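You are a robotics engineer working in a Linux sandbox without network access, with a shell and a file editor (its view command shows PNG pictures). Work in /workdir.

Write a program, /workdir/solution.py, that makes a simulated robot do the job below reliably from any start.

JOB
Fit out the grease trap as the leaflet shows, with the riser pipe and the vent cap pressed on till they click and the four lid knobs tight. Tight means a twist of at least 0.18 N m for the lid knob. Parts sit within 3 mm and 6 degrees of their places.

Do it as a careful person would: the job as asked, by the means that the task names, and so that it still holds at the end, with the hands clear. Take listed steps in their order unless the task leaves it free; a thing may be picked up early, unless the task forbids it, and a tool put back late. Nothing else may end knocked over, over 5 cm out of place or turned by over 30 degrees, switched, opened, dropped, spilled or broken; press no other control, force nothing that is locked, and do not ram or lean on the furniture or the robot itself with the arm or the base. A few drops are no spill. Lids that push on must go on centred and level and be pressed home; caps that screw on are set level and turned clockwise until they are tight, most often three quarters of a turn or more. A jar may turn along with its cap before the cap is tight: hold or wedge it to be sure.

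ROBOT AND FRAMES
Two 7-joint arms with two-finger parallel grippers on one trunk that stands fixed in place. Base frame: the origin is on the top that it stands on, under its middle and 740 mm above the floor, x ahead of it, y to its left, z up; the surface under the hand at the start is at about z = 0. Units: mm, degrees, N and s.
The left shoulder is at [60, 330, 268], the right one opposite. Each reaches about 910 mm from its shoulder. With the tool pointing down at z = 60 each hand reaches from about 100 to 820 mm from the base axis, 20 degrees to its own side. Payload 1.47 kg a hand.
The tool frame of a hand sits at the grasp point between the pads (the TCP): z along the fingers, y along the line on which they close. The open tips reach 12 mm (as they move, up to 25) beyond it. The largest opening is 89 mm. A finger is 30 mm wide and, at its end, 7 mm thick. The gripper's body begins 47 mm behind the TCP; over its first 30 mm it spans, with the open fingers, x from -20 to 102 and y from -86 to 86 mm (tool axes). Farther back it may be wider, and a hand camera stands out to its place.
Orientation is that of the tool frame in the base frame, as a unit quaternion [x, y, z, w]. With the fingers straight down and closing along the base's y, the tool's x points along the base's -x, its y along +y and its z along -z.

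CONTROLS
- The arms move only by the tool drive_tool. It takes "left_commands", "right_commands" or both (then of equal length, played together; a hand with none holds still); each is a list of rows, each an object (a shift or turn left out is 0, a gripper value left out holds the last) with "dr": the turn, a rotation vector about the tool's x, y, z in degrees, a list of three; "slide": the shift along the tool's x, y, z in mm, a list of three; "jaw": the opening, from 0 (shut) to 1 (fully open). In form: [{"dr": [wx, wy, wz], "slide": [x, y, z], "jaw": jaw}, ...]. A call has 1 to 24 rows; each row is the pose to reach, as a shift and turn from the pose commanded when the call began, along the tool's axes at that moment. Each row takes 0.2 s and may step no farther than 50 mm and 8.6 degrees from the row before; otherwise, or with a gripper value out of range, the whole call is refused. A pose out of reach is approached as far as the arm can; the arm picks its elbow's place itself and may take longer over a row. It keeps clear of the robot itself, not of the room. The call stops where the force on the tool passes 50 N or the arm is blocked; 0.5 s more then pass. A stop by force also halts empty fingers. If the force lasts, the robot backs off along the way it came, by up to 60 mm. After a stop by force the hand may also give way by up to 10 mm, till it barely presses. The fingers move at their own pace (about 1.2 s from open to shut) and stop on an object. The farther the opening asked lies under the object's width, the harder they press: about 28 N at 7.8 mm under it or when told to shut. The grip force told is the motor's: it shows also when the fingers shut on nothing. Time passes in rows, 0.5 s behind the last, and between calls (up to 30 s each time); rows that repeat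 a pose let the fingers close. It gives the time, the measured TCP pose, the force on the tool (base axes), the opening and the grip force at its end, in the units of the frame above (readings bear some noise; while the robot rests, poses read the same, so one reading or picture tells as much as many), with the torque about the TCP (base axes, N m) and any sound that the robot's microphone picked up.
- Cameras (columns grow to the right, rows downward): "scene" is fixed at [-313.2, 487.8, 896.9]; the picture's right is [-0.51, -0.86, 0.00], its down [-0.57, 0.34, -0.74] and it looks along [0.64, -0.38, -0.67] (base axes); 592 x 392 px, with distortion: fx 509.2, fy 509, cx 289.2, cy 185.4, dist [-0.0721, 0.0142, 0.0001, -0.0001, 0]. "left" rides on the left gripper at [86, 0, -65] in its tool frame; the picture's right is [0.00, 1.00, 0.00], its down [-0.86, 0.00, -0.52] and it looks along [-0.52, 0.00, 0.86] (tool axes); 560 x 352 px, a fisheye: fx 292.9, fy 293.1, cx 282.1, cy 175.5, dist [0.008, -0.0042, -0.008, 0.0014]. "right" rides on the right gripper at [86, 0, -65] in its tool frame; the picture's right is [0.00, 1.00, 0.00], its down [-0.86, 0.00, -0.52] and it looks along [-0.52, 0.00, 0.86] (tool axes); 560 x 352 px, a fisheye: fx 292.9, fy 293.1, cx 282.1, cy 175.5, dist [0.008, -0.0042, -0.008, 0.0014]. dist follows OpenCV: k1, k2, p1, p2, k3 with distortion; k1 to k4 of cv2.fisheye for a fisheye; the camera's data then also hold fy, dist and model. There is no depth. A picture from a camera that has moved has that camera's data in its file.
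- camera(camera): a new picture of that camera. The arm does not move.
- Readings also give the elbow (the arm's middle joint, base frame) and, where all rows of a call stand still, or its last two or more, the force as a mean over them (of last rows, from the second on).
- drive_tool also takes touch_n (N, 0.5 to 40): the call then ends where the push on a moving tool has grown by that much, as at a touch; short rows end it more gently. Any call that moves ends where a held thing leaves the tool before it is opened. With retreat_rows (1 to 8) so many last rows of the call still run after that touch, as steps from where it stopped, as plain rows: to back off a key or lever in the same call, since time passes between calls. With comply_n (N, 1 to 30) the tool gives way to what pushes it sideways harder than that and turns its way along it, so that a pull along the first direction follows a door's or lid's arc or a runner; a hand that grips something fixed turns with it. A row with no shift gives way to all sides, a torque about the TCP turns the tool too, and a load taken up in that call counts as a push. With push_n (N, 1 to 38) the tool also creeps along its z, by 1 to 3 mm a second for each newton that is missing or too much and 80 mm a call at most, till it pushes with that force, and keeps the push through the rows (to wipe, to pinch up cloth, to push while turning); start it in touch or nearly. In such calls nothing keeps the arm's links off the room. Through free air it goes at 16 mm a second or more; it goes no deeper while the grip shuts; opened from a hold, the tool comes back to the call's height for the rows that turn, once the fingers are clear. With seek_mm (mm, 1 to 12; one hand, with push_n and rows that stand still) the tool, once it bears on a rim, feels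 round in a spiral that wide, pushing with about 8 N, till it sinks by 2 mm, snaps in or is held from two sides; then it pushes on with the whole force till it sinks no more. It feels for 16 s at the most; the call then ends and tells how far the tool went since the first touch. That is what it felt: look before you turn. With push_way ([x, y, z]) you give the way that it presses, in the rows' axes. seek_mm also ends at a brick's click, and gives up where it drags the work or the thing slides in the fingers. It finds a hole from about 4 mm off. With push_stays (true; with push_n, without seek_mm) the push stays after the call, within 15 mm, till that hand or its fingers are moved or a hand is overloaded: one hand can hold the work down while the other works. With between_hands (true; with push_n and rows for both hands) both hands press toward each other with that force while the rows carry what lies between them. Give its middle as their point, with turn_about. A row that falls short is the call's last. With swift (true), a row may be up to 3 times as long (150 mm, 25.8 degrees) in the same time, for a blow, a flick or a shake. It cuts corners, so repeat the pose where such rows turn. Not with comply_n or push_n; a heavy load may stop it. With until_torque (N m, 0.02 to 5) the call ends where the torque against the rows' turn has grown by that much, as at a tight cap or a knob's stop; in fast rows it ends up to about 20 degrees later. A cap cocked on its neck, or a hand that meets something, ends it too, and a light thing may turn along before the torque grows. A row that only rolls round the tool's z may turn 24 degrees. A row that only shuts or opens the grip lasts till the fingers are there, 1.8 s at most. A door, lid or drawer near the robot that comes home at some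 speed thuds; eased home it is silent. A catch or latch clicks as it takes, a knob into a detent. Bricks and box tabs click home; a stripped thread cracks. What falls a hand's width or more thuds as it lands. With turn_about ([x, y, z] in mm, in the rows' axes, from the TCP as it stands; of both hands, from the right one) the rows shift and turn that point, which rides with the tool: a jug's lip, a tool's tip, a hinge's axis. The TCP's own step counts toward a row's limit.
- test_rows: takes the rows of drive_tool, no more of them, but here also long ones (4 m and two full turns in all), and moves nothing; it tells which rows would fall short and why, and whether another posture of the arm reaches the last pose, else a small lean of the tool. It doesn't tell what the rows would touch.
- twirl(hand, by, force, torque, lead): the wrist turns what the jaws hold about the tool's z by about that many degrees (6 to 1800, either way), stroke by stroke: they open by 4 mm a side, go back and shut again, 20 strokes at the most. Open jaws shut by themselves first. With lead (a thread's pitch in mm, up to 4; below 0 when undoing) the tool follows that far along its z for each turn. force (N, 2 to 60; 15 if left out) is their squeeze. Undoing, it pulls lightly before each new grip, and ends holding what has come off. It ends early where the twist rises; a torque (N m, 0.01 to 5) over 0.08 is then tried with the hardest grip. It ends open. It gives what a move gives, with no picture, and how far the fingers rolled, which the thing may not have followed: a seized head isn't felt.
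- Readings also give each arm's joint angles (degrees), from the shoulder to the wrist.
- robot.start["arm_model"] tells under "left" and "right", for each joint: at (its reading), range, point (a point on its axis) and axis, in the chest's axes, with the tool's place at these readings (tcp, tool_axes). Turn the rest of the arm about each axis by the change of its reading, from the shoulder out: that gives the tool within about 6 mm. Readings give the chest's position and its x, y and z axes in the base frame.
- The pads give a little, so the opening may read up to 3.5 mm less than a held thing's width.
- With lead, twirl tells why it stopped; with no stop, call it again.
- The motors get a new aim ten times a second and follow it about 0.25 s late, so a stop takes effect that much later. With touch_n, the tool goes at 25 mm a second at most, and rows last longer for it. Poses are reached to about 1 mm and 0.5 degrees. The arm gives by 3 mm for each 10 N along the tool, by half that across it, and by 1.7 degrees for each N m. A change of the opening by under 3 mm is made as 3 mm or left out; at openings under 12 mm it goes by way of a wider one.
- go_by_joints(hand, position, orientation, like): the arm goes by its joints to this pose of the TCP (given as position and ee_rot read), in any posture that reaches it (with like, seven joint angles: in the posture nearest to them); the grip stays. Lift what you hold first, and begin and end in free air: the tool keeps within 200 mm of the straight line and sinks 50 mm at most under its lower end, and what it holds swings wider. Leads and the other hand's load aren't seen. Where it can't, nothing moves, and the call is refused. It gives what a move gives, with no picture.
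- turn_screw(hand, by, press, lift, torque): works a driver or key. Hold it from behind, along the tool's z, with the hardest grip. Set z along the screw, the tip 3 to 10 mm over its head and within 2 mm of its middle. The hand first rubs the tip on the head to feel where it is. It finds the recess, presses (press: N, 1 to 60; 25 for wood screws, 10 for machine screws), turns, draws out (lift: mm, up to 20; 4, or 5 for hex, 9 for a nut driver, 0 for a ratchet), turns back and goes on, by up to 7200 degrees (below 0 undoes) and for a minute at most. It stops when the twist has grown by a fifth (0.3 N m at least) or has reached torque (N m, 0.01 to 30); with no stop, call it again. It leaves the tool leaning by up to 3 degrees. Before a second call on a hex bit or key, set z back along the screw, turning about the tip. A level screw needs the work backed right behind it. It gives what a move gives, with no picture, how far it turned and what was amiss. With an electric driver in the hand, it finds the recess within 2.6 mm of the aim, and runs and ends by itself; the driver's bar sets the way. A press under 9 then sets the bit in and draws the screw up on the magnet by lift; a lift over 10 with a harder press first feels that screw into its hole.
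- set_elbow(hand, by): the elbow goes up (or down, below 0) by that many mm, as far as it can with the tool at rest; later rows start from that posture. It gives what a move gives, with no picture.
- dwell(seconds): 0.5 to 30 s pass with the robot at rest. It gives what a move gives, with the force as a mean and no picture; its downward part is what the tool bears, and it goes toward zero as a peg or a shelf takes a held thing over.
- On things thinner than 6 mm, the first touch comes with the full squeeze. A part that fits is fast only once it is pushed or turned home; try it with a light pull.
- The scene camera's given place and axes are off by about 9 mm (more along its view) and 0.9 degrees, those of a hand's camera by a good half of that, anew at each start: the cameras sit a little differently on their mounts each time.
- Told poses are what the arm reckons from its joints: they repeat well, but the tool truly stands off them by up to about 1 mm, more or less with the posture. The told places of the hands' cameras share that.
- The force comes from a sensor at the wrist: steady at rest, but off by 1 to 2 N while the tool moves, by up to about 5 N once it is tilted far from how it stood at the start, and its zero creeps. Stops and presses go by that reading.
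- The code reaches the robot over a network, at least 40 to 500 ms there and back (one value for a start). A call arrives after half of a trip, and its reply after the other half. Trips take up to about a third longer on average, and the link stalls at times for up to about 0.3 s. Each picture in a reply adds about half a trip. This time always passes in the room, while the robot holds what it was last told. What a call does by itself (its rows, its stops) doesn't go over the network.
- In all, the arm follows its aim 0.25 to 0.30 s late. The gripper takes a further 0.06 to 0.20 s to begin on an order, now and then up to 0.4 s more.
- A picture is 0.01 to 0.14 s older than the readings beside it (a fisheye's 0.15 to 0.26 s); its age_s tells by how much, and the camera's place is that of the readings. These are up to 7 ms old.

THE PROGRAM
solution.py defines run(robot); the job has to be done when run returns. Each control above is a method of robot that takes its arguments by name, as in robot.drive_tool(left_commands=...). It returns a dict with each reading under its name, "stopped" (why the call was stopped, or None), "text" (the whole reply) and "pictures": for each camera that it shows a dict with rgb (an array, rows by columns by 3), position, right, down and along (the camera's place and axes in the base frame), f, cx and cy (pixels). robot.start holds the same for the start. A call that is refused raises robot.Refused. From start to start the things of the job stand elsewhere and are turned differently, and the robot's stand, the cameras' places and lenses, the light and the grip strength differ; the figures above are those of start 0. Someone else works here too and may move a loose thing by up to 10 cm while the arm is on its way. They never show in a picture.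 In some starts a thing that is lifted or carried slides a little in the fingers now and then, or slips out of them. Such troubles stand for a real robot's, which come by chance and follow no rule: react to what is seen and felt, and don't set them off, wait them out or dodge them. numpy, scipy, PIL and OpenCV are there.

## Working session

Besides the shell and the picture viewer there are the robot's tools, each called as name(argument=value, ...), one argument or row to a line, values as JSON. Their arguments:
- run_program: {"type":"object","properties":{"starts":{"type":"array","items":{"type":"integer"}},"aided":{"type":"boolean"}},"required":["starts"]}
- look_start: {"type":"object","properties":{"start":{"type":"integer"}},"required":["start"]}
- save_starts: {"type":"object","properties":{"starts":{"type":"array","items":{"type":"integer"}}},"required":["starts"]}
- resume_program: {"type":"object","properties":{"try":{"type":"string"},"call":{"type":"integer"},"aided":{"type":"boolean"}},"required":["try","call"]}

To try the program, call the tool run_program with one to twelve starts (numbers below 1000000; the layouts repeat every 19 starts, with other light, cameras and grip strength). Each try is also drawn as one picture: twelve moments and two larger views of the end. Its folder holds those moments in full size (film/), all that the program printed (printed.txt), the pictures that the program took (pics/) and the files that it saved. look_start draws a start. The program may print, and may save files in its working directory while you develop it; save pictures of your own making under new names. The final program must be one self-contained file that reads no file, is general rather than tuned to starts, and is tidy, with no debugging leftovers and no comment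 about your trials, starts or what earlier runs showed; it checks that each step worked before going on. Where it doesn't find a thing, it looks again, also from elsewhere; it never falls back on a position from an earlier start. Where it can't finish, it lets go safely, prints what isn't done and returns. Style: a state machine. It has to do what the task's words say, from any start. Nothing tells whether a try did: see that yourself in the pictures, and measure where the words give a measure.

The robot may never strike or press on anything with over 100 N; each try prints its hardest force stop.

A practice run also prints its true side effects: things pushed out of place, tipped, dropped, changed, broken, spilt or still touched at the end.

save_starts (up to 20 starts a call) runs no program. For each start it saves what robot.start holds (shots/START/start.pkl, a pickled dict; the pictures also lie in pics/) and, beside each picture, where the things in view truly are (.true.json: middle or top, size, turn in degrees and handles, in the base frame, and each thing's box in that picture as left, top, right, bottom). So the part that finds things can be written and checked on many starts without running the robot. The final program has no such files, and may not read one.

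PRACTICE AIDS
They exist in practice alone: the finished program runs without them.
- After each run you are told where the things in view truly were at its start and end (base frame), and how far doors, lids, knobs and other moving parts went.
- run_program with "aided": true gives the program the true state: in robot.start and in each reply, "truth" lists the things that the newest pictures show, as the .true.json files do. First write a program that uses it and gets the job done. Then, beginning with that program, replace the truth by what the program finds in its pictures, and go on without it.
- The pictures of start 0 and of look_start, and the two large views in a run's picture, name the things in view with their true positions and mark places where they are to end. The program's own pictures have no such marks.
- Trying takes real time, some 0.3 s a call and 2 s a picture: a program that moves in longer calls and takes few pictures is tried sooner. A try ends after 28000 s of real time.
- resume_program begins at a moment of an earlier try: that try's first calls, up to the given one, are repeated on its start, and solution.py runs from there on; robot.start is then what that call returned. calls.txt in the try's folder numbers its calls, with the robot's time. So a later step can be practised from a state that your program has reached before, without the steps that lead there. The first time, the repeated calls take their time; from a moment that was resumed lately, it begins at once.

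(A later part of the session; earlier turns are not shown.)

run_program(
  starts=[59,62,65,68,71,73],
  aided=true,
)

```text
start 59: the program ran to its end; ended at 4284 s after 1807 calls; force stops 0; side effects: none; picture: runs/031_start59/film.png
truly, at the start (base frame, mm): grease trap tank middle [285.0, -210.0, 67.0], turned -90.0 degrees; inlet baffle middle [347.0, 195.0, 59.0], turned -78.0 degrees; outlet baffle middle [357.0, 146.0, 57.0], turned -78.0 degrees; strainer basket middle [380.0, 59.0, 59.0], turned -78.0 degrees; trap lid middle [262.0, -589.0, 38.0], turned -3.0 degrees; riser pipe middle [137.0, -68.0, 19.0], turned -81.0 degrees; lid knob middle [298.0, 23.0, 18.0], turned -172.0 degrees; lid knob middle [174.0, 112.0, 18.0], turned 48.0 degrees; lid knob middle [166.0, 270.0, 10.0], turned 96.0 degrees; lid knob middle [45.0, 228.0, 10.0], turned -79.0 degrees; vent cap middle [271.0, 81.0, 18.0], turned 56.0 degrees; leaflet middle [557.0, -232.0, 133.0], turned -89.0 degrees; trap parts board middle [305.0, 100.0, 17.0], turned -78.0 degrees; trap lid board middle [276.0, -558.0, 9.0], turned -89.0 degrees
truly, at the end (base frame, mm): grease trap tank middle [285.0, -210.0, 67.0], turned -90.0 degrees; inlet baffle middle [285.0, -164.0, 62.0], turned -90.0 degrees; outlet baffle middle [285.0, -211.0, 37.0], turned 90.0 degrees; strainer basket middle [285.0, -124.0, 62.0], turned -90.0 degrees; trap lid middle [355.0, -478.0, 86.0], turned 140.0 degrees; riser pipe middle [285.0, -300.0, 80.0], turned 53.0 degrees; lid knob middle [200.0, -110.0, 131.0], turned -127.0 degrees; lid knob middle [370.0, -310.0, 131.0], turned -29.0 degrees; lid knob middle [370.0, -110.0, 131.0], turned -19.0 degrees; lid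 knob middle [369.0, -51.0, 10.0], turned 24.0 degrees; vent cap middle [278.0, -317.0, 115.0], turned -139.0 degrees; orange work t-shirt middle [262.0, -818.0, 44.0], its own corners (two of the hem, then the upper outer ends) [[270.0, -912.0, 3.0], [244.0, -808.0, 2.0], [391.0, -899.0, 12.0], [202.0, -887.0, 1.0]], the middle of its top edge [294.0, -708.0, 5.0], 12% lying open
truly, parts that move: tile snapper lever turns from 0 (shut) to 55 (open) degrees: -0 at the start, -0 to -0 on the way, -0 at the end; snapper wheel stem slides from 0 (shut) to 4 (open) mm: -0 at the start, -0 to -0 on the way, -0 at the end; snapper scoring wheel turns from 0 (shut) to 360 (open) degrees: 0 at the start, 0 to 0 on the way, 0 at the end; snapper scoring carriage slides from 0 (shut) to 270 (open) mm: 0 at the start, 0 to 0 on the way, 0 at the end; green trial tile slides from 0 (shut) to 4 (open) mm: 0 at the start, 0 to 0 on the way, 0 at the end; cream trial tile slides from 0 (shut) to 4 (open) mm: 0 at the start, 0 to 0 on the way, 0 at the end
he row's line, as far along as the tool got
Setback in DRAG: the right hand was stopped on its way down: stopped in row 4 (right hand): the force on the tool changed by as much as was asked; the commanded pose now lies on the row's line, as far along as the tool got
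Setback in DRAG: the right hand was stopped on its way down: stopped in row 4 (right hand): the force on the tool changed by as much as was asked; the commanded pose now lies on the row's line, as far along as the tool got
GAVE UP knob [([298.0, 23.0, 18.0], -172.0, 0), ([174.0, 112.0, 18.0], 48.0, 0), ([166.0, 270.0, 10.0], 96.0, 0), ([356.0, -85.0, 130.0], 71.0, 55)]
DONE knob [([298.0, 23.0, 18.0], -172.0, 0), ([174.0, 112.0, 18.0], 48.0, 0), ([166.0, 270.0, 10.0], 96.0, 0), ([356.0, -85.0, 130.0], 71.0, 55)] setbacks 11 plans 11
Setback in SCREW: the right hand was stopped on its way down: stopped in row 2 (right hand): the force on the tool changed by as much as was asked; the commanded pose now lies on the row's line, as far along as the tool got
Setback in SCREW: the right hand was stopped on its way down: stopped in row 2 (right hand): the force on the tool changed by as much as was asked; the commanded pose now lies on the row's line, as far along as the tool got
DONE knob [([298.0, 23.0, 18.0], -172.0, 0), ([174.0, 112.0, 18.0], 48.0, 0), ([370.0, -110.0, 131.0], -19.0, 0), ([369.0, -51.0, 10.0], 24.0, 180)] setbacks 2 plans 1
DONE knob [([298.0, 23.0, 18.0], -172.0, 0), ([370.0, -310.0, 131.0], -29.0, 0), ([370.0, -110.0, 131.0], -19.0, 0), ([369.0, -51.0, 10.0], 24.0, 180)] setbacks 0 plans 1
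DONE knob [([200.0, -110.0, 131.0], -127.0, 0), ([370.0, -310.0, 131.0], -29.0, 0), ([370.0, -110.0, 131.0], -19.0, 0), ([369.0, -51.0, 10.0], 24.0, 180)] setbacks 0 plans 1
DROPPED cap share 0.06 [301. -17. 235.]
Setback in INSERT: dropped on purpose
Setback in RECOVER: the cap slipped out of the fingers
Setback in PRESS: the cap is not in its place
Setback in INSERT: the tank is no longer where it was
Setback in INSERT: the tank is no longer where it was
Setback in PRESS: the cap did not click
Setback in PRESS: the cap is not in its place
Setback in PLAN: no hand can take the cap as it lies
Setback in PLAN: no hand can take the cap as it lies
Setback in PLAN: no hand can take the cap as it lies
Setback in PLAN: no hand can take the cap as it lies
GAVE UP cap [([278.0, -317.0, 115.0], -139.0, 2)]
DONE cap [([278.0, -317.0, 115.0], -139.0, 2)] setbacks 11 plans 7
The grease trap is fitted out.

start 62: the program ran to its end; ended at 3587 s after 1611 calls; force stops 0; side effects: trap vent cap on the floor; picture: runs/031_start62/film.png
truly, at the start (base frame, mm): grease trap tank middle [285.0, -210.0, 67.0], turned -90.0 degrees; inlet baffle middle [347.0, 195.0, 59.0], turned -78.0 degrees; outlet baffle middle [357.0, 146.0, 57.0], turned -78.0 degrees; strainer basket middle [380.0, 59.0, 59.0], turned -78.0 degrees; trap lid middle [219.0, -584.0, 37.0], turned 1.0 degrees; riser pipe middle [114.0, 180.0, 23.0], turned 55.0 degrees; lid knob middle [179.0, 59.0, 18.0], turned 82.0 degrees; lid knob middle [214.0, 205.0, 18.0], turned 18.0 degrees; lid knob middle [18.0, -96.0, 10.0], turned 42.0 degrees; lid knob middle [182.0, 300.0, 10.0], turned 166.0 degrees; vent cap middle [247.0, 97.0, 18.0], turned -78.0 degrees; trap lid board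 middle [286.0, -541.0, 9.0], turned -82.0 degrees; leaflet middle [553.0, -210.0, 133.0], turned -90.0 degrees; trap parts board middle [305.0, 100.0, 17.0], turned -78.0 degrees; orange work t-shirt middle [262.0, -818.0, 44.0], its own corners (two of the hem, then the upper outer ends) [[270.0, -912.0, 3.0], [244.0, -808.0, 2.0], [391.0, -899.0, 12.0], [202.0, -887.0, 1.0]], the middle of its top edge [294.0, -708.0, 5.0], 12% lying open
truly, at the end (base frame, mm): grease trap tank middle [285.0, -210.0, 67.0], turned -90.0 degrees; trap lid middle [285.0, -211.0, 138.0], turned -90.0 degrees; lid knob middle [370.0, -310.0, 131.0], turned -39.0 degrees; lid knob middle [200.0, -110.0, 131.0], turned -136.0 degrees; lid knob middle [310.0, -162.0, 134.0], turned 49.0 degrees; lid knob middle [370.0, -110.0, 131.0], turned 18.0 degrees; orange work t-shirt middle [262.0, -818.0, 44.0], its own corners (two of the hem, then the upper outer ends) [[270.0, -912.0, 3.0], [244.0, -808.0, 2.0], [391.0, -899.0, 12.0], [202.0, -887.0, 1.0]], the middle of its top edge [294.0, -708.0, 5.0], 12% lying open
truly, parts that move: tile snapper lever turns from 0 (shut) to 55 (open) degrees: -0 at the start, -0 to -0 on the way, -0 at the end; snapper wheel stem slides from 0 (shut) to 4 (open) mm: -0 at the start, -0 to -0 on the way, -0 at the end; snapper scoring carriage slides from 0 (shut) to 270 (open) mm: 0 at the start, 0 to 0 on the way, 0 at the end; snapper scoring wheel turns from 0 (shut) to 360 (open) degrees: 0 at the start, 0 to 0 on the way, 0 at the end; green trial tile slides from 0 (shut) to 4 (open) mm: 0 at the start, 0 to 0 on the way, 0 at the end; cream trial tile slides from 0 (shut) to 4 (open) mm: 0 at the start, 0 to 0 on the way, 0 at the end
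PED riser share 0.77 [534. 259. 243.]
Setback in SET_DOWN: dropped on purpose
Setback in RECOVER: the riser slipped out of the fingers
DONE riser [([285.0, -300.0, 80.0], -150.0, 0)] setbacks 2 plans 3
DONE inlet baffle [([285.0, -165.0, 62.0], -90.0, 0)] setbacks 0 plans 1
DONE outlet baffle [([284.0, -260.0, 60.0], -90.0, 0)] setbacks 0 plans 1
DONE basket [([285.0, -125.0, 62.0], -90.0, 0)] setbacks 0 plans 1
DROPPED lid share 0.11 [ 290. -507.  239.]
Setback in INSERT: dropped on purpose
Setback in RECOVER: the lid slipped out of the fingers
DONE lid [([285.0, -211.0, 138.0], -90.0, 0)] setbacks 2 plans 2
Setback in PICK: the knob is no longer where it was
DROPPED knob share 0.89 [408. -94. 215.]
Setback in INSERT: dropped on purpose
Setback in RECOVER: the knob slipped out of the fingers
Setback in LOCATE: the knob is nowhere to be seen
Setback in PLAN: no hand can take the knob as it lies
Setback in PLAN: no hand can take the knob as it lies
Setback in PLAN: no hand can take the knob as it lies
Setback in PLAN: no hand can take the knob as it lies
Setback in PLAN: no hand can take the knob as it lies
GAVE UP knob [([179.0, 59.0, 18.0], 82.0, 0), ([214.0, 205.0, 18.0], 18.0, 0), ([309.0, -161.0, 134.0], 49.0, 90), ([182.0, 300.0, 10.0], 166.0, 0)]
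DONE knob [([179.0, 59.0, 18.0], 82.0, 0), ([214.0, 205.0, 18.0], 18.0, 0), ([309.0, -161.0, 134.0], 49.0, 90), ([182.0, 300.0, 10.0], 166.0, 0)] setbacks 11 plans 7
DONE knob [([179.0, 59.0, 18.0], 82.0, 0), ([214.0, 205.0, 18.0], 18.0, 0), ([310.0, -162.0, 134.0], 49.0, 90), ([370.0, -110.0, 131.0], 18.0, 0)] setbacks 0 plans 1
DONE knob [([370.0, -310.0, 131.0], -40.0, 0), ([214.0, 205.0, 18.0], 18.0, 0), ([310.0, -162.0, 134.0], 49.0, 90), ([370.0, -110.0, 131.0], 18.0, 0)] setbacks 0 plans 1
DONE knob [([370.0, -310.0, 131.0], -39.0, 0), ([200.0, -110.0, 131.0], -136.0, 0), ([310.0, -162.0, 134.0], 49.0, 90), ([370.0, -110.0, 131.0], 18.0, 0)] setbacks 0 plans 1
DROPPED cap share 0.88 [ 278. -324.  235.]
Setback in INSERT: dropped on purpose
Setback in RECOVER: the cap slipped out of the fingers
Setback in INSERT: the cap did not go in
Setback in INSERT: the cap did not go in
Setback in INSERT: the cap did not go in
Setback in INSERT: the cap did not go in
Setback in LOCATE: the cap is nowhere to be seen
Setback in LOCATE: the cap is nowhere to be seen
GAVE UP cap [([1170.0, 406.0, -730.0], -99.0, 180)]
DONE cap [([1170.0, 406.0, -730.0], -99.0, 180)] setbacks 12 plans 13
The grease trap is fitted out.

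start 65: the program ran to its end; ended at 2398 s after 825 calls; force stops 0; side effects: none; picture: runs/031_start65/film.png
truly, at the start (base frame, mm): grease trap tank middle [335.0, -160.0, 67.0], turned -90.0 degrees; inlet baffle middle [397.0, 245.0, 59.0], turned -78.0 degrees; outlet baffle middle [407.0, 196.0, 57.0], turned -78.0 degrees; strainer basket middle [460.0, 112.0, 59.0], turned -175.0 degrees; trap lid middle [328.0, -492.0, 38.0], turned 4.0 degrees; riser pipe middle [327.0, 38.0, 27.0], turned -46.0 degrees; lid knob middle [434.0, 366.0, 10.0], turned 58.0 degrees; lid knob middle [16.0, 128.0, 10.0], turned -112.0 degrees; lid knob middle [259.0, 218.0, 18.0], turned 103.0 degrees; lid knob middle [339.0, 317.0, 10.0], turned -110.0 degrees; vent cap middle [332.0, 116.0, 18.0], turned 7.0 degrees; trap parts board middle [355.0, 150.0, 17.0], turned -78.0 degrees; leaflet middle [612.0, -161.0, 133.0], turned -88.0 degrees
truly, at the end (base frame, mm): grease trap tank middle [335.0, -160.0, 67.0], turned -90.0 degrees; trap lid middle [335.0, -161.0, 138.0], turned -90.0 degrees; riser pipe middle [60.0, 36.0, 19.0], turned 25.0 degrees; lid knob middle [250.0, -260.0, 131.0], turned -46.0 degrees; lid knob middle [420.0, -260.0, 131.0], turned 30.0 degrees; lid knob middle [250.0, -60.0, 131.0], turned 69.0 degrees; lid knob middle [420.0, -60.0, 131.0], turned 143.0 degrees; vent cap middle [361.0, -181.0, 131.0], turned -13.0 degrees
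truly, parts that move: tile snapper lever turns from 0 (shut) to 55 (open) degrees: -0 at the start, -0 to -0 on the way, -0 at the end; snapper wheel stem slides from 0 (shut) to 4 (open) mm: -0 at the start, -0 to -0 on the way, -0 at the end; snapper scoring wheel turns from 0 (shut) to 360 (open) degrees: 0 at the start, 0 to 0 on the way, 0 at the end; snapper scoring carriage slides from 0 (shut) to 270 (open) mm: 0 at the start, 0 to 0 on the way, 0 at the end
er as it lies
Setback in PLAN: no hand can take the riser as it lies
Setback in PLAN: no hand can take the riser as it lies
Setback in PLAN: no hand can take the riser as it lies
Setback in PLAN: no hand can take the riser as it lies
GAVE UP riser [([60.0, 36.0, 19.0], 25.0, 92)]
DONE riser [([60.0, 36.0, 19.0], 25.0, 92)] setbacks 11 plans 10
DONE inlet baffle [([334.0, -115.0, 62.0], -90.0, 0)] setbacks 0 plans 1
DONE outlet baffle [([335.0, -210.0, 60.0], -91.0, 0)] setbacks 0 plans 1
DONE basket [([335.0, -73.0, 62.0], -90.0, 0)] setbacks 0 plans 1
DROPPED lid share 0.49 [ 376. -260.  224.]
Setback in INSERT: dropped on purpose
Setback in RECOVER: the lid slipped out of the fingers
DONE lid [([335.0, -161.0, 138.0], -90.0, 0)] setbacks 2 plans 2
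Setback in PICK: there is no clear way for the left hand
Setback in PICK: there is no clear way for the left hand
Setback in PICK: there is no clear way for the left hand
DROPPED knob share 0.59 [210. -37. 252.]
Setback in INSERT: dropped on purpose
Setback in RECOVER: the knob slipped out of the fingers
DONE knob [([434.0, 366.0, 10.0], 58.0, 0), ([420.0, -260.0, 131.0], 29.0, 0), ([259.0, 218.0, 18.0], 103.0, 0), ([339.0, 317.0, 10.0], -110.0, 0)] setbacks 5 plans 5
DONE knob [([434.0, 366.0, 10.0], 58.0, 0), ([420.0, -260.0, 131.0], 30.0, 0), ([250.0, -60.0, 131.0], 69.0, 0), ([339.0, 317.0, 10.0], -110.0, 0)] setbacks 0 plans 1
DONE knob [([250.0, -260.0, 131.0], -46.0, 0), ([420.0, -260.0, 131.0], 30.0, 0), ([250.0, -60.0, 131.0], 69.0, 0), ([339.0, 317.0, 10.0], -110.0, 0)] setbacks 0 plans 1
DONE knob [([250.0, -260.0, 131.0], -46.0, 0), ([420.0, -260.0, 131.0], 30.0, 0), ([250.0, -60.0, 131.0], 69.0, 0), ([420.0, -60.0, 131.0], 143.0, 0)] setbacks 0 plans 1
DROPPED cap share 0.72 [ 350. -228.  233.]
Setback in INSERT: dropped on purpose
Setback in RECOVER: the cap slipped out of the fingers
Setback in PLAN: no hand can take the cap as it lies
Setback in PLAN: no hand can take the cap as it lies
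Setback in PLAN: no hand can take the cap as it lies
Setback in PLAN: no hand can take the cap as it lies
Setback in PLAN: no hand can take the cap as it lies
Setback in PLAN: no hand can take the cap as it lies
Setback in PLAN: no hand can take the cap as it lies
Setback in PLAN: no hand can take the cap as it lies
Setback in PLAN: no hand can take the cap as it lies
GAVE UP cap [([361.0, -181.0, 131.0], -13.0, 0)]
DONE cap [([361.0, -181.0, 131.0], -13.0, 0)] setbacks 11 plans 10
The grease trap is fitted out.

start 68: the program ran to its end; ended at 4199 s after 1276 calls; force stops 1, the hardest at 50 N; side effects: none; picture: runs/031_start68/film.png
truly, at the start (base frame, mm): grease trap tank middle [335.0, -210.0, 67.0], turned -90.0 degrees; inlet baffle middle [397.0, 195.0, 59.0], turned -78.0 degrees; outlet baffle middle [407.0, 146.0, 57.0], turned -78.0 degrees; strainer basket middle [430.0, 59.0, 59.0], turned -78.0 degrees; trap lid middle [297.0, -555.0, 38.0], turned -172.0 degrees; riser pipe middle [96.0, -65.0, 19.0], turned 99.0 degrees; lid knob middle [463.0, -67.0, 10.0], turned -26.0 degrees; lid knob middle [497.0, 279.0, 10.0], turned -15.0 degrees; lid knob middle [187.0, 253.0, 10.0], turned -10.0 degrees; lid knob middle [105.0, 174.0, 10.0], turned -178.0 degrees; vent cap middle [305.0, 60.0, 18.0], turned -90.0 degrees; trap parts board middle [355.0, 100.0, 17.0], turned -78.0 degrees; leaflet middle [603.0, -210.0, 133.0], turned -90.0 degrees; trap lid board middle [310.0, -520.0, 9.0], turned -80.0 degrees
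truly, at the end (base frame, mm): grease trap tank middle [335.0, -210.0, 67.0], turned -90.0 degrees; trap lid middle [336.0, -209.0, 138.0], turned -90.0 degrees; lid knob middle [250.0, -110.0, 131.0], turned 17.0 degrees; lid knob middle [250.0, -310.0, 131.0], turned 161.0 degrees; lid knob middle [420.0, -310.0, 131.0], turned -177.0 degrees; lid knob middle [420.0, -110.0, 131.0], turned -129.0 degrees; vent cap middle [87.0, -164.0, 10.0], turned 61.0 degrees
truly, parts that move: green trial tile slides from 0 (shut) to 4 (open) mm: 0 at the start, 0 to 0 on the way, 0 at the end; cream trial tile slides from 0 (shut) to 4 (open) mm: 0 at the start, 0 to 0 on the way, 0 at the end; tile snapper lever turns from 0 (shut) to 55 (open) degrees: -0 at the start, -0 to -0 on the way, -0 at the end; snapper wheel stem slides from 0 (shut) to 4 (open) mm: -0 at the start, -0 to -0 on the way, -0 at the end; snapper scoring wheel turns from 0 (shut) to 360 (open) degrees: 0 at the start, 0 to 0 on the way, 0 at the end
165.0, 62.0], -90.0, 0)] setbacks 0 plans 1
DONE outlet baffle [([335.0, -260.0, 60.0], -90.0, 0)] setbacks 0 plans 1
DONE basket [([335.0, -124.0, 62.0], -90.0, 0)] setbacks 0 plans 1
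DROPPED lid share 0.11 [ 357. -451.  225.]
Setback in INSERT: dropped on purpose
Setback in RECOVER: the lid slipped out of the fingers
DONE lid [([335.0, -211.0, 138.0], -90.0, 0)] setbacks 2 plans 2
DROPPED knob share 0.32 [290.  80. 218.]
Setback in INSERT: dropped on purpose
Setback in RECOVER: the knob slipped out of the fingers
Setback in SCREW: the knob is not tight
Setback in SCREW: the knob is not tight
Setback in SCREW: the right hand was stopped on its way down: stopped in row 1 (right hand): the force on the tool changed by as much as was asked; the commanded pose now lies on the row's line, as far along as the tool got
Setback in SCREW: the knob is not tight
Setback in SCREW: the knob is not tight
Setback in SCREW: the knob is not tight
Setback in SCREW: the left hand was stopped on its way down: stopped in row 1 (left hand): the force on the tool changed by as much as was asked; the commanded pose now lies on the row's line, as far along as the tool got
Setback in SCREW: the knob is not tight
Setback in SCREW: no hand can get at the knob from above
GAVE UP knob [([463.0, -67.0, 10.0], -26.0, 0), ([497.0, 279.0, 10.0], -15.0, 0), ([187.0, 253.0, 10.0], -10.0, 0), ([420.0, -110.0, 131.0], -129.0, 180)]
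DONE knob [([463.0, -67.0, 10.0], -26.0, 0), ([497.0, 279.0, 10.0], -15.0, 0), ([187.0, 253.0, 10.0], -10.0, 0), ([420.0, -110.0, 131.0], -129.0, 180)] setbacks 11 plans 4
DONE knob [([463.0, -67.0, 10.0], -26.0, 0), ([497.0, 279.0, 10.0], -15.0, 0), ([420.0, -310.0, 131.0], -178.0, 0), ([420.0, -110.0, 131.0], -129.0, 180)] setbacks 0 plans 1
DONE knob [([250.0, -110.0, 131.0], 17.0, 0), ([497.0, 279.0, 10.0], -15.0, 0), ([420.0, -310.0, 131.0], -178.0, 0), ([420.0, -110.0, 131.0], -129.0, 180)] setbacks 0 plans 1
DONE knob [([250.0, -110.0, 131.0], 17.0, 0), ([250.0, -310.0, 131.0], 161.0, 0), ([420.0, -310.0, 131.0], -178.0, 0), ([420.0, -110.0, 131.0], -129.0, 180)] setbacks 0 plans 1
DROPPED cap share 0.93 [ 310. -338.  218.]
Setback in INSERT: dropped on purpose
Setback in RECOVER: the cap slipped out of the fingers
Setback in INSERT: the cap did not go in
A view was left out: there is no clear way for the right hand
GAVE UP cap [([87.0, -164.0, 10.0], 61.0, 180)]
DONE cap [([87.0, -164.0, 10.0], 61.0, 180)] setbacks 3 plans 17
The grease trap is fitted out.

start 71: the program ran to its end; ended at 2003 s after 766 calls; force stops 0; side effects: none; picture: runs/031_start71/film.png
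truly, at the start (base frame, mm): grease trap tank middle [335.0, -10.0, 67.0], turned -90.0 degrees; inlet baffle middle [394.0, 398.0, 59.0], turned -79.0 degrees; outlet baffle middle [404.0, 349.0, 57.0], turned -79.0 degrees; strainer basket middle [475.0, 283.0, 59.0], turned -88.0 degrees; trap lid middle [295.0, -374.0, 38.0], turned -171.0 degrees; riser pipe middle [305.0, 207.0, 27.0], turned -88.0 degrees; lid knob middle [455.0, 526.0, 10.0], turned -25.0 degrees; lid knob middle [251.0, 182.0, 18.0], turned 99.0 degrees; lid knob middle [157.0, 468.0, 10.0], turned 97.0 degrees; lid knob middle [250.0, 389.0, 18.0], turned -177.0 degrees; vent cap middle [287.0, 295.0, 18.0], turned -156.0 degrees; leaflet middle [612.0, -11.0, 133.0], turned -88.0 degrees; trap parts board middle [352.0, 303.0, 17.0], turned -79.0 degrees
truly, at the end (base frame, mm): grease trap tank middle [335.0, -10.0, 67.0], turned -90.0 degrees; trap lid middle [335.0, -10.0, 138.0], turned -90.0 degrees; lid knob middle [420.0, 90.0, 131.0], turned -71.0 degrees; lid knob middle [250.0, 90.0, 131.0], turned 114.0 degrees; vent cap middle [335.0, -100.0, 134.0], turned -76.0 degrees
truly, parts that move: tile snapper lever turns from 0 (shut) to 55 (open) degrees: -0 at the start, -0 to -0 on the way, -0 at the end; green trial tile slides from 0 (shut) to 4 (open) mm: 0 at the start, 0 to 0 on the way, 0 at the end; cream trial tile slides from 0 (shut) to 4 (open) mm: 0 at the start, 0 to 0 on the way, 0 at the end; snapper wheel stem slides from 0 (shut) to 4 (open) mm: -0 at the start, -0 to -0 on the way, -0 at the end; snapper scoring wheel turns from 0 (shut) to 360 (open) degrees: 0 at the start, 0 to 0 on the way, 0 at the end; snapper scoring carriage slides from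 0 (shut) to 270 (open) mm: 0 at the start, 0 to 0 on the way, 0 at the end
DROPPED riser share 0.18 [260. 101. 210.]
Setback in SET_DOWN: dropped on purpose
Setback in RECOVER: the riser slipped out of the fingers
DONE riser [([335.0, -100.0, 80.0], -177.0, 0)] setbacks 2 plans 4
DONE inlet baffle [([335.0, 35.0, 62.0], 90.0, 0)] setbacks 0 plans 1
DONE outlet baffle [([336.0, -60.0, 60.0], -91.0, 0)] setbacks 0 plans 1
DONE basket [([334.0, 76.0, 62.0], 90.0, 0)] setbacks 0 plans 1
DROPPED lid share 0.30 [ 379. -210.  248.]
Setback in INSERT: dropped on purpose
Setback in RECOVER: the lid slipped out of the fingers
DONE lid [([336.0, -10.0, 138.0], -90.0, 0)] setbacks 2 plans 2
DROPPED knob share 0.44 [400. 182. 236.]
Setback in INSERT: dropped on purpose
Setback in RECOVER: the knob slipped out of the fingers
DONE knob [([455.0, 526.0, 10.0], -25.0, 0), ([250.0, 182.0, 18.0], 100.0, 0), ([420.0, 90.0, 131.0], -71.0, 0), ([250.0, 389.0, 18.0], -177.0, 0)] setbacks 2 plans 2
DONE knob [([455.0, 526.0, 10.0], -25.0, 0), ([250.0, 182.0, 18.0], 100.0, 0), ([420.0, 90.0, 131.0], -71.0, 0), ([250.0, 90.0, 131.0], 114.0, 0)] setbacks 0 plans 1
DONE knob [([455.0, 526.0, 10.0], -25.0, 0), ([420.0, -110.0, 131.0], -176.0, 0), ([420.0, 90.0, 131.0], -71.0, 0), ([250.0, 90.0, 131.0], 114.0, 0)] setbacks 0 plans 1
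DONE knob [([250.0, -110.0, 131.0], -147.0, 0), ([420.0, -110.0, 131.0], -176.0, 0), ([420.0, 90.0, 131.0], -71.0, 0), ([250.0, 90.0, 131.0], 114.0, 0)] setbacks 0 plans 1
DROPPED cap share 0.38 [372.  83. 254.]
Setback in INSERT: dropped on purpose
Setback in RECOVER: the cap slipped out of the fingers
DONE cap [([335.0, -100.0, 134.0], -76.0, 0)] setbacks 2 plans 2
The grease trap is fitted out.

start 73: the program ran to its end; ended at 4927 s after 2651 calls; force stops 0; side effects: none; picture: runs/031_start73/film.png
truly, at the start (base frame, mm): grease trap tank middle [285.0, -210.0, 67.0], turned -90.0 degrees; inlet baffle middle [347.0, 195.0, 59.0], turned -78.0 degrees; outlet baffle middle [357.0, 146.0, 57.0], turned -78.0 degrees; strainer basket middle [380.0, 59.0, 59.0], turned -78.0 degrees; trap lid middle [235.0, -556.0, 38.0], turned -166.0 degrees; riser pipe middle [217.0, 277.0, 19.0], turned -43.0 degrees; lid knob middle [359.0, 297.0, 10.0], turned -157.0 degrees; lid knob middle [95.0, 236.0, 10.0], turned 111.0 degrees; lid knob middle [262.0, -28.0, 18.0], turned -132.0 degrees; lid knob middle [135.0, -68.0, 10.0], turned 12.0 degrees; vent cap middle [273.0, 73.0, 18.0], turned -160.0 degrees; leaflet middle [553.0, -210.0, 133.0], turned -90.0 degrees; trap parts board middle [305.0, 100.0, 17.0], turned -78.0 degrees; trap lid board middle [265.0, -541.0, 9.0], turned -80.0 degrees
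truly, at the end (base frame, mm): grease trap tank middle [285.0, -210.0, 67.0], turned -90.0 degrees; inlet baffle middle [285.0, -165.0, 62.0], turned -90.0 degrees; outlet baffle middle [286.0, -260.0, 60.0], turned -90.0 degrees; strainer basket middle [284.0, -124.0, 62.0], turned -90.0 degrees; trap lid middle [358.0, -474.0, 87.0], turned -97.0 degrees; riser pipe middle [285.0, -300.0, 80.0], turned 60.0 degrees; lid knob middle [72.0, -843.0, 10.0], turned -111.0 degrees; lid knob middle [262.0, -28.0, 18.0], turned -132.0 degrees; lid knob middle [135.0, -68.0, 10.0], turned 12.0 degrees; vent cap middle [273.0, 73.0, 18.0], turned -160.0 degrees; orange work t-shirt middle [262.0, -818.0, 44.0], its own corners (two of the hem, then the upper outer ends) [[270.0, -912.0, 3.0], [244.0, -808.0, 2.0], [391.0, -899.0, 12.0], [202.0, -887.0, 1.0]], the middle of its top edge [294.0, -708.0, 5.0], 12% lying open
truly, parts that move: tile snapper lever turns from 0 (shut) to 55 (open) degrees: -0 at the start, -0 to -0 on the way, -0 at the end; green trial tile slides from 0 (shut) to 4 (open) mm: 0 at the start, 0 to 0 on the way, 0 at the end; snapper wheel stem slides from 0 (shut) to 4 (open) mm: -0 at the start, -0 to -0 on the way, -0 at the end; snapper scoring wheel turns from 0 (shut) to 360 (open) degrees: 0 at the start, 0 to 0 on the way, 0 at the end; snapper scoring carriage slides from 0 (shut) to 270 (open) mm: 0 at the start, 0 to 0 on the way, 0 at the end; cream trial tile slides from 0 (shut) to 4 (open) mm: 0 at the start, 0 to 0 on the way, 0 at the end
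is no longer where it was
Setback in INSERT: the tank is no longer where it was
Setback in INSERT: the tank is no longer where it was
Setback in INSERT: the tank is no longer where it was
GAVE UP knob [([359.0, 297.0, 10.0], -157.0, 0), ([381.0, -307.0, 162.0], 168.0, 180), ([262.0, -28.0, 18.0], -132.0, 0), ([135.0, -68.0, 10.0], 12.0, 0)]
DONE knob [([359.0, 297.0, 10.0], -157.0, 0), ([444.0, -372.0, 12.0], -169.0, 55), ([262.0, -28.0, 18.0], -132.0, 0), ([135.0, -68.0, 10.0], 12.0, 0)] setbacks 11 plans 5
Setback in INSERT: the tank is no longer where it was
Setback in RECOVER: the tank is nowhere to be seen
Setback in RECOVER: the tank is nowhere to be seen
Setback in RECOVER: the tank is nowhere to be seen
Setback in RECOVER: the tank is nowhere to be seen
GAVE UP knob [([67.0, -840.0, 417.0], -117.0, 29), ([444.0, -372.0, 12.0], -169.0, 55), ([262.0, -28.0, 18.0], -132.0, 0), ([135.0, -68.0, 10.0], 12.0, 0)]
DONE knob [([72.0, -843.0, 10.0], -111.0, 0), ([444.0, -372.0, 12.0], -169.0, 55), ([262.0, -28.0, 18.0], -132.0, 0), ([135.0, -68.0, 10.0], 12.0, 0)] setbacks 13 plans 1
Setback in LOCATE: the tank is nowhere to be seen
Setback in RECOVER: the tank is nowhere to be seen
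Setback in RECOVER: the tank is nowhere to be seen
Setback in RECOVER: the tank is nowhere to be seen
GAVE UP knob [([72.0, -843.0, 10.0], -111.0, 0), ([444.0, -372.0, 12.0], -169.0, 55), ([262.0, -28.0, 18.0], -132.0, 0), ([135.0, -68.0, 10.0], 12.0, 0)]
DONE knob [([72.0, -843.0, 10.0], -111.0, 0), ([444.0, -372.0, 12.0], -169.0, 55), ([262.0, -28.0, 18.0], -132.0, 0), ([135.0, -68.0, 10.0], 12.0, 0)] setbacks 12 plans 0
Setback in LOCATE: the tank is nowhere to be seen
Setback in RECOVER: the tank is nowhere to be seen
Setback in RECOVER: the tank is nowhere to be seen
Setback in RECOVER: the tank is nowhere to be seen
GAVE UP knob [([72.0, -843.0, 10.0], -111.0, 0), ([444.0, -372.0, 12.0], -169.0, 55), ([262.0, -28.0, 18.0], -132.0, 0), ([135.0, -68.0, 10.0], 12.0, 0)]
DONE knob [([72.0, -843.0, 10.0], -111.0, 0), ([444.0, -372.0, 12.0], -169.0, 55), ([262.0, -28.0, 18.0], -132.0, 0), ([135.0, -68.0, 10.0], 12.0, 0)] setbacks 12 plans 0
Setback in LOCATE: the tank is nowhere to be seen
Setback in RECOVER: the tank is nowhere to be seen
Setback in RECOVER: the tank is nowhere to be seen
Setback in RECOVER: the tank is nowhere to be seen
GAVE UP cap [([273.0, 73.0, 18.0], -160.0, 0)]
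DONE cap [([273.0, 73.0, 18.0], -160.0, 0)] setbacks 12 plans 0
The grease trap is fitted out.
```

```bash
cd /workdir; for s in 59 62 65 68 71 73; do echo "=== $s"; grep -n "DROPPED\|DONE\|GAVE\|Setback" runs/031_start$s/trace.txt | cut -c1-130 | awk '{k=$0; sub(/^[0-9]+:/,"",k); if (k!=p) print; p=k}' | head -42; done
```

```text
=== 59
28:DROPPED riser share 0.07 [250. -53. 219.]
29:Setback in SET_DOWN: dropped on purpose
31:Setback in RECOVER: the riser slipped out of the fingers
40:Setback in PLAN: no hand can take the riser as it lies
96:DONE riser [([285.0, -300.0, 80.0], 53.0, 0)] setbacks 3 plans 5
119:DONE inlet baffle [([285.0, -165.0, 62.0], -90.0, 0)] setbacks 0 plans 1
136:Setback in VERIFY: the outlet baffle is not seen to sit right
158:Setback in PICK: the right hand was stopped on its way down: stopped in row 6 (right hand): the force on the tool changed by a
178:Setback in VERIFY: the outlet baffle is not seen to sit right
212:Setback in PLAN: no hand can take the outlet baffle as it lies
229:GAVE UP outlet baffle [([285.0, -211.0, 37.0], 90.0, 59)]
231:DONE outlet baffle [([285.0, -211.0, 37.0], 90.0, 59)] setbacks 11 plans 9
250:DONE basket [([285.0, -124.0, 62.0], -90.0, 0)] setbacks 0 plans 1
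263:DROPPED lid share 0.49 [ 345. -340.  227.]
264:Setback in INSERT: dropped on purpose
266:Setback in RECOVER: the lid slipped out of the fingers
274:Setback in LOCATE: the lid is nowhere to be seen
297:GAVE UP lid [([352.0, -445.0, 94.0], 134.0, 25)]
299:DONE lid [([352.0, -445.0, 94.0], 134.0, 25)] setbacks 11 plans 1
308:DROPPED knob share 0.56 [311.  20. 225.]
309:Setback in INSERT: dropped on purpose
311:Setback in RECOVER: the knob slipped out of the fingers
328:Setback in PLAN: no hand can take the knob as it lies
362:Setback in SCREW: the knob is not in its place
385:Setback in PICK: the knob is no longer where it was
397:Setback in DRAG: the right hand was stopped on its way down: stopped in row 4 (right hand): the force on the tool changed by a
417:GAVE UP knob [([298.0, 23.0, 18.0], -172.0, 0), ([174.0, 112.0, 18.0], 48.0, 0), ([166.0, 270.0, 10.0], 96.0, 0), ([356.0, -85
419:DONE knob [([298.0, 23.0, 18.0], -172.0, 0), ([174.0, 112.0, 18.0], 48.0, 0), ([166.0, 270.0, 10.0], 96.0, 0), ([356.0, -85.0,
441:Setback in SCREW: the right hand was stopped on its way down: stopped in row 2 (right hand): the force on the tool changed by 
460:DONE knob [([298.0, 23.0, 18.0], -172.0, 0), ([174.0, 112.0, 18.0], 48.0, 0), ([370.0, -110.0, 131.0], -19.0, 0), ([369.0, -51
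489:DONE knob [([298.0, 23.0, 18.0], -172.0, 0), ([370.0, -310.0, 131.0], -29.0, 0), ([370.0, -110.0, 131.0], -19.0, 0), ([369.0, 
514:DONE knob [([200.0, -110.0, 131.0], -127.0, 0), ([370.0, -310.0, 131.0], -29.0, 0), ([370.0, -110.0, 131.0], -19.0, 0), ([369.
523:DROPPED cap share 0.06 [301. -17. 235.]
524:Setback in INSERT: dropped on purpose
526:Setback in RECOVER: the cap slipped out of the fingers
546:Setback in PRESS: the cap is not in its place
560:Setback in INSERT: the tank is no longer where it was
595:Setback in PRESS: the cap did not click
601:Setback in PRESS: the cap is not in its place
606:Setback in PLAN: no hand can take the cap as it lies
623:GAVE UP cap [([278.0, -317.0, 115.0], -139.0, 2)]
625:DONE cap [([278.0, -317.0, 115.0], -139.0, 2)] setbacks 11 plans 7
=== 62
28:DROPPED riser share 0.77 [534. 259. 243.]
29:Setback in SET_DOWN: dropped on purpose
31:Setback in RECOVER: the riser slipped out of the fingers
80:DONE riser [([285.0, -300.0, 80.0], -150.0, 0)] setbacks 2 plans 3
99:DONE inlet baffle [([285.0, -165.0, 62.0], -90.0, 0)] setbacks 0 plans 1
121:DONE outlet baffle [([284.0, -260.0, 60.0], -90.0, 0)] setbacks 0 plans 1
140:DONE basket [([285.0, -125.0, 62.0], -90.0, 0)] setbacks 0 plans 1
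153:DROPPED lid share 0.11 [ 290. -507.  239.]
154:Setback in INSERT: dropped on purpose
156:Setback in RECOVER: the lid slipped out of the fingers
179:DONE lid [([285.0, -211.0, 138.0], -90.0, 0)] setbacks 2 plans 2
186:Setback in PICK: the knob is no longer where it was
197:DROPPED knob share 0.89 [408. -94. 215.]
198:Setback in INSERT: dropped on purpose
200:Setback in RECOVER: the knob slipped out of the fingers
218:Setback in LOCATE: the knob is nowhere to be seen
227:Setback in PLAN: no hand can take the knob as it lies
249:GAVE UP knob [([179.0, 59.0, 18.0], 82.0, 0), ([214.0, 205.0, 18.0], 18.0, 0), ([309.0, -161.0, 134.0], 49.0, 90), ([182.0, 30
251:DONE knob [([179.0, 59.0, 18.0], 82.0, 0), ([214.0, 205.0, 18.0], 18.0, 0), ([309.0, -161.0, 134.0], 49.0, 90), ([182.0, 300.0
280:DONE knob [([179.0, 59.0, 18.0], 82.0, 0), ([214.0, 205.0, 18.0], 18.0, 0), ([310.0, -162.0, 134.0], 49.0, 90), ([370.0, -110.
309:DONE knob [([370.0, -310.0, 131.0], -40.0, 0), ([214.0, 205.0, 18.0], 18.0, 0), ([310.0, -162.0, 134.0], 49.0, 90), ([370.0, -
338:DONE knob [([370.0, -310.0, 131.0], -39.0, 0), ([200.0, -110.0, 131.0], -136.0, 0), ([310.0, -162.0, 134.0], 49.0, 90), ([370.
347:DROPPED cap share 0.88 [ 278. -324.  235.]
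348:Setback in INSERT: dropped on purpose
350:Setback in RECOVER: the cap slipped out of the fingers
370:Setback in INSERT: the cap did not go in
498:Setback in LOCATE: the cap is nowhere to be seen
505:GAVE UP cap [([1170.0, 406.0, -730.0], -99.0, 180)]
507:DONE cap [([1170.0, 406.0, -730.0], -99.0, 180)] setbacks 12 plans 13
=== 65
28:DROPPED riser share 0.64 [ 156. -116.  222.]
29:Setback in SET_DOWN: dropped on purpose
31:Setback in RECOVER: the riser slipped out of the fingers
40:Setback in PLAN: no hand can take the riser as it lies
90:GAVE UP riser [([60.0, 36.0, 19.0], 25.0, 92)]
92:DONE riser [([60.0, 36.0, 19.0], 25.0, 92)] setbacks 11 plans 10
111:DONE inlet baffle [([334.0, -115.0, 62.0], -90.0, 0)] setbacks 0 plans 1
130:DONE outlet baffle [([335.0, -210.0, 60.0], -91.0, 0)] setbacks 0 plans 1
149:DONE basket [([335.0, -73.0, 62.0], -90.0, 0)] setbacks 0 plans 1
162:DROPPED lid share 0.49 [ 376. -260.  224.]
163:Setback in INSERT: dropped on purpose
165:Setback in RECOVER: the lid slipped out of the fingers
188:DONE lid [([335.0, -161.0, 138.0], -90.0, 0)] setbacks 2 plans 2
194:Setback in PICK: there is no clear way for the left hand
218:DROPPED knob share 0.59 [210. -37. 252.]
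219:Setback in INSERT: dropped on purpose
221:Setback in RECOVER: the knob slipped out of the fingers
256:DONE knob [([434.0, 366.0, 10.0], 58.0, 0), ([420.0, -260.0, 131.0], 29.0, 0), ([259.0, 218.0, 18.0], 103.0, 0), ([339.0, 317.
285:DONE knob [([434.0, 366.0, 10.0], 58.0, 0), ([420.0, -260.0, 131.0], 30.0, 0), ([250.0, -60.0, 131.0], 69.0, 0), ([339.0, 317.
310:DONE knob [([250.0, -260.0, 131.0], -46.0, 0), ([420.0, -260.0, 131.0], 30.0, 0), ([250.0, -60.0, 131.0], 69.0, 0), ([339.0, 3
338:DONE knob [([250.0, -260.0, 131.0], -46.0, 0), ([420.0, -260.0, 131.0], 30.0, 0), ([250.0, -60.0, 131.0], 69.0, 0), ([420.0, -
347:DROPPED cap share 0.72 [ 350. -228.  233.]
348:Setback in INSERT: dropped on purpose
350:Setback in RECOVER: the cap slipped out of the fingers
356:Setback in PLAN: no hand can take the cap as it lies
398:GAVE UP cap [([361.0, -181.0, 131.0], -13.0, 0)]
400:DONE cap [([361.0, -181.0, 131.0], -13.0, 0)] setbacks 11 plans 10
=== 68
28:DROPPED riser share 0.84 [207.  19. 244.]
29:Setback in SET_DOWN: dropped on purpose
31:Setback in RECOVER: the riser slipped out of the fingers
67:Setback in PICK: the riser is no longer where it was
102:DONE riser [([335.0, -300.0, 80.0], -30.0, 0)] setbacks 3 plans 5
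121:DONE inlet baffle [([335.0, -165.0, 62.0], -90.0, 0)] setbacks 0 plans 1
140:DONE outlet baffle [([335.0, -260.0, 60.0], -90.0, 0)] setbacks 0 plans 1
159:DONE basket [([335.0, -124.0, 62.0], -90.0, 0)] setbacks 0 plans 1
172:DROPPED lid share 0.11 [ 357. -451.  225.]
173:Setback in INSERT: dropped on purpose
175:Setback in RECOVER: the lid slipped out of the fingers
198:DONE lid [([335.0, -211.0, 138.0], -90.0, 0)] setbacks 2 plans 2
207:DROPPED knob share 0.32 [290.  80. 218.]
208:Setback in INSERT: dropped on purpose
210:Setback in RECOVER: the knob slipped out of the fingers
250:Setback in SCREW: the knob is not tight
263:Setback in SCREW: the right hand was stopped on its way down: stopped in row 1 (right hand): the force on the tool changed by 
270:Setback in SCREW: the knob is not tight
290:Setback in SCREW: the left hand was stopped on its way down: stopped in row 1 (left hand): the force on the tool changed by as
297:Setback in SCREW: the knob is not tight
300:Setback in SCREW: no hand can get at the knob from above
302:GAVE UP knob [([463.0, -67.0, 10.0], -26.0, 0), ([497.0, 279.0, 10.0], -15.0, 0), ([187.0, 253.0, 10.0], -10.0, 0), ([420.0, -
304:DONE knob [([463.0, -67.0, 10.0], -26.0, 0), ([497.0, 279.0, 10.0], -15.0, 0), ([187.0, 253.0, 10.0], -10.0, 0), ([420.0, -110
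333:DONE knob [([463.0, -67.0, 10.0], -26.0, 0), ([497.0, 279.0, 10.0], -15.0, 0), ([420.0, -310.0, 131.0], -178.0, 0), ([420.0, -
362:DONE knob [([250.0, -110.0, 131.0], 17.0, 0), ([497.0, 279.0, 10.0], -15.0, 0), ([420.0, -310.0, 131.0], -178.0, 0), ([420.0, 
387:DONE knob [([250.0, -110.0, 131.0], 17.0, 0), ([250.0, -310.0, 131.0], 161.0, 0), ([420.0, -310.0, 131.0], -178.0, 0), ([420.0
396:DROPPED cap share 0.93 [ 310. -338.  218.]
397:Setback in INSERT: dropped on purpose
399:Setback in RECOVER: the cap slipped out of the fingers
419:Setback in INSERT: the cap did not go in
531:GAVE UP cap [([87.0, -164.0, 10.0], 61.0, 180)]
533:DONE cap [([87.0, -164.0, 10.0], 61.0, 180)] setbacks 3 plans 17
=== 71
28:DROPPED riser share 0.18 [260. 101. 210.]
29:Setback in SET_DOWN: dropped on purpose
31:Setback in RECOVER: the riser slipped out of the fingers
94:DONE riser [([335.0, -100.0, 80.0], -177.0, 0)] setbacks 2 plans 4
113:DONE inlet baffle [([335.0, 35.0, 62.0], 90.0, 0)] setbacks 0 plans 1
132:DONE outlet baffle [([336.0, -60.0, 60.0], -91.0, 0)] setbacks 0 plans 1
151:DONE basket [([334.0, 76.0, 62.0], 90.0, 0)] setbacks 0 plans 1
164:DROPPED lid share 0.30 [ 379. -210.  248.]
165:Setback in INSERT: dropped on purpose
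167:Setback in RECOVER: the lid slipped out of the fingers
190:DONE lid [([336.0, -10.0, 138.0], -90.0, 0)] setbacks 2 plans 2
199:DROPPED knob share 0.44 [400. 182. 236.]
200:Setback in INSERT: dropped on purpose
202:Setback in RECOVER: the knob slipped out of the fingers
233:DONE knob [([455.0, 526.0, 10.0], -25.0, 0), ([250.0, 182.0, 18.0], 100.0, 0), ([420.0, 90.0, 131.0], -71.0, 0), ([250.0, 389.
262:DONE knob [([455.0, 526.0, 10.0], -25.0, 0), ([250.0, 182.0, 18.0], 100.0, 0), ([420.0, 90.0, 131.0], -71.0, 0), ([250.0, 90.0
287:DONE knob [([455.0, 526.0, 10.0], -25.0, 0), ([420.0, -110.0, 131.0], -176.0, 0), ([420.0, 90.0, 131.0], -71.0, 0), ([250.0, 9
312:DONE knob [([250.0, -110.0, 131.0], -147.0, 0), ([420.0, -110.0, 131.0], -176.0, 0), ([420.0, 90.0, 131.0], -71.0, 0), ([250.0
321:DROPPED cap share 0.38 [372.  83. 254.]
322:Setback in INSERT: dropped on purpose
324:Setback in RECOVER: the cap slipped out of the fingers
354:DONE cap [([335.0, -100.0, 134.0], -76.0, 0)] setbacks 2 plans 2
=== 73
27:Setback in PICK: there is no clear way for the right hand
50:DROPPED riser share 0.18 [363. 308. 268.]
51:Setback in SET_DOWN: dropped on purpose
53:Setback in RECOVER: the riser slipped out of the fingers
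99:DONE riser [([285.0, -300.0, 80.0], 60.0, 0)] setbacks 4 plans 5
118:DONE inlet baffle [([285.0, -165.0, 62.0], -90.0, 0)] setbacks 0 plans 1
140:DONE outlet baffle [([286.0, -260.0, 60.0], -90.0, 0)] setbacks 0 plans 1
159:DONE basket [([284.0, -124.0, 62.0], -90.0, 0)] setbacks 0 plans 1
172:DROPPED lid share 0.53 [ 329. -317.  225.]
173:Setback in INSERT: dropped on purpose
175:Setback in RECOVER: the lid slipped out of the fingers
183:Setback in LOCATE: the lid is nowhere to be seen
209:Setback in PICK: the lid is no longer where it was
226:Setback in PICK: the fingers did not get the lid properly
265:GAVE UP lid [([358.0, -474.0, 87.0], -97.0, 22)]
267:DONE lid [([358.0, -474.0, 87.0], -97.0, 22)] setbacks 11 plans 4
273:Setback in PICK: the right hand was stopped on its way down: the pose is out of reach
283:DROPPED knob share 0.77 [362. -85. 225.]
284:Setback in INSERT: dropped on purpose
286:Setback in RECOVER: the knob slipped out of the fingers
302:Setback in INSERT: the tank is no longer where it was
384:GAVE UP knob [([359.0, 297.0, 10.0], -157.0, 0), ([381.0, -307.0, 162.0], 168.0, 180), ([262.0, -28.0, 18.0], -132.0, 0), ([13
386:DONE knob [([359.0, 297.0, 10.0], -157.0, 0), ([444.0, -372.0, 12.0], -169.0, 55), ([262.0, -28.0, 18.0], -132.0, 0), ([135.0,
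402:Setback in INSERT: the tank is no longer where it was
406:Setback in RECOVER: the tank is nowhere to be seen
414:GAVE UP knob [([67.0, -840.0, 417.0], -117.0, 29), ([444.0, -372.0, 12.0], -169.0, 55), ([262.0, -28.0, 18.0], -132.0, 0), ([1
416:DONE knob [([72.0, -843.0, 10.0], -111.0, 0), ([444.0, -372.0, 12.0], -169.0, 55), ([262.0, -28.0, 18.0], -132.0, 0), ([135.0,
418:Setback in LOCATE: the tank is nowhere to be seen
420:Setback in RECOVER: the tank is nowhere to be seen
426:GAVE UP knob [([72.0, -843.0, 10.0], -111.0, 0), ([444.0, -372.0, 12.0], -169.0, 55), ([262.0, -28.0, 18.0], -132.0, 0), ([135
428:DONE knob [([72.0, -843.0, 10.0], -111.0, 0), ([444.0, -372.0, 12.0], -169.0, 55), ([262.0, -28.0, 18.0], -132.0, 0), ([135.0,
430:Setback in LOCATE: the tank is nowhere to be seen
432:Setback in RECOVER: the tank is nowhere to be seen
438:GAVE UP knob [([72.0, -843.0, 10.0], -111.0, 0), ([444.0, -372.0, 12.0], -169.0, 55), ([262.0, -28.0, 18.0], -132.0, 0), ([135
440:DONE knob [([72.0, -843.0, 10.0], -111.0, 0), ([444.0, -372.0, 12.0], -169.0, 55), ([262.0, -28.0, 18.0], -132.0, 0), ([135.0,
442:Setback in LOCATE: the tank is nowhere to be seen
444:Setback in RECOVER: the tank is nowhere to be seen
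450:GAVE UP cap [([273.0, 73.0, 18.0], -160.0, 0)]
452:DONE cap [([273.0, 73.0, 18.0], -160.0, 0)] setbacks 12 plans 0
```

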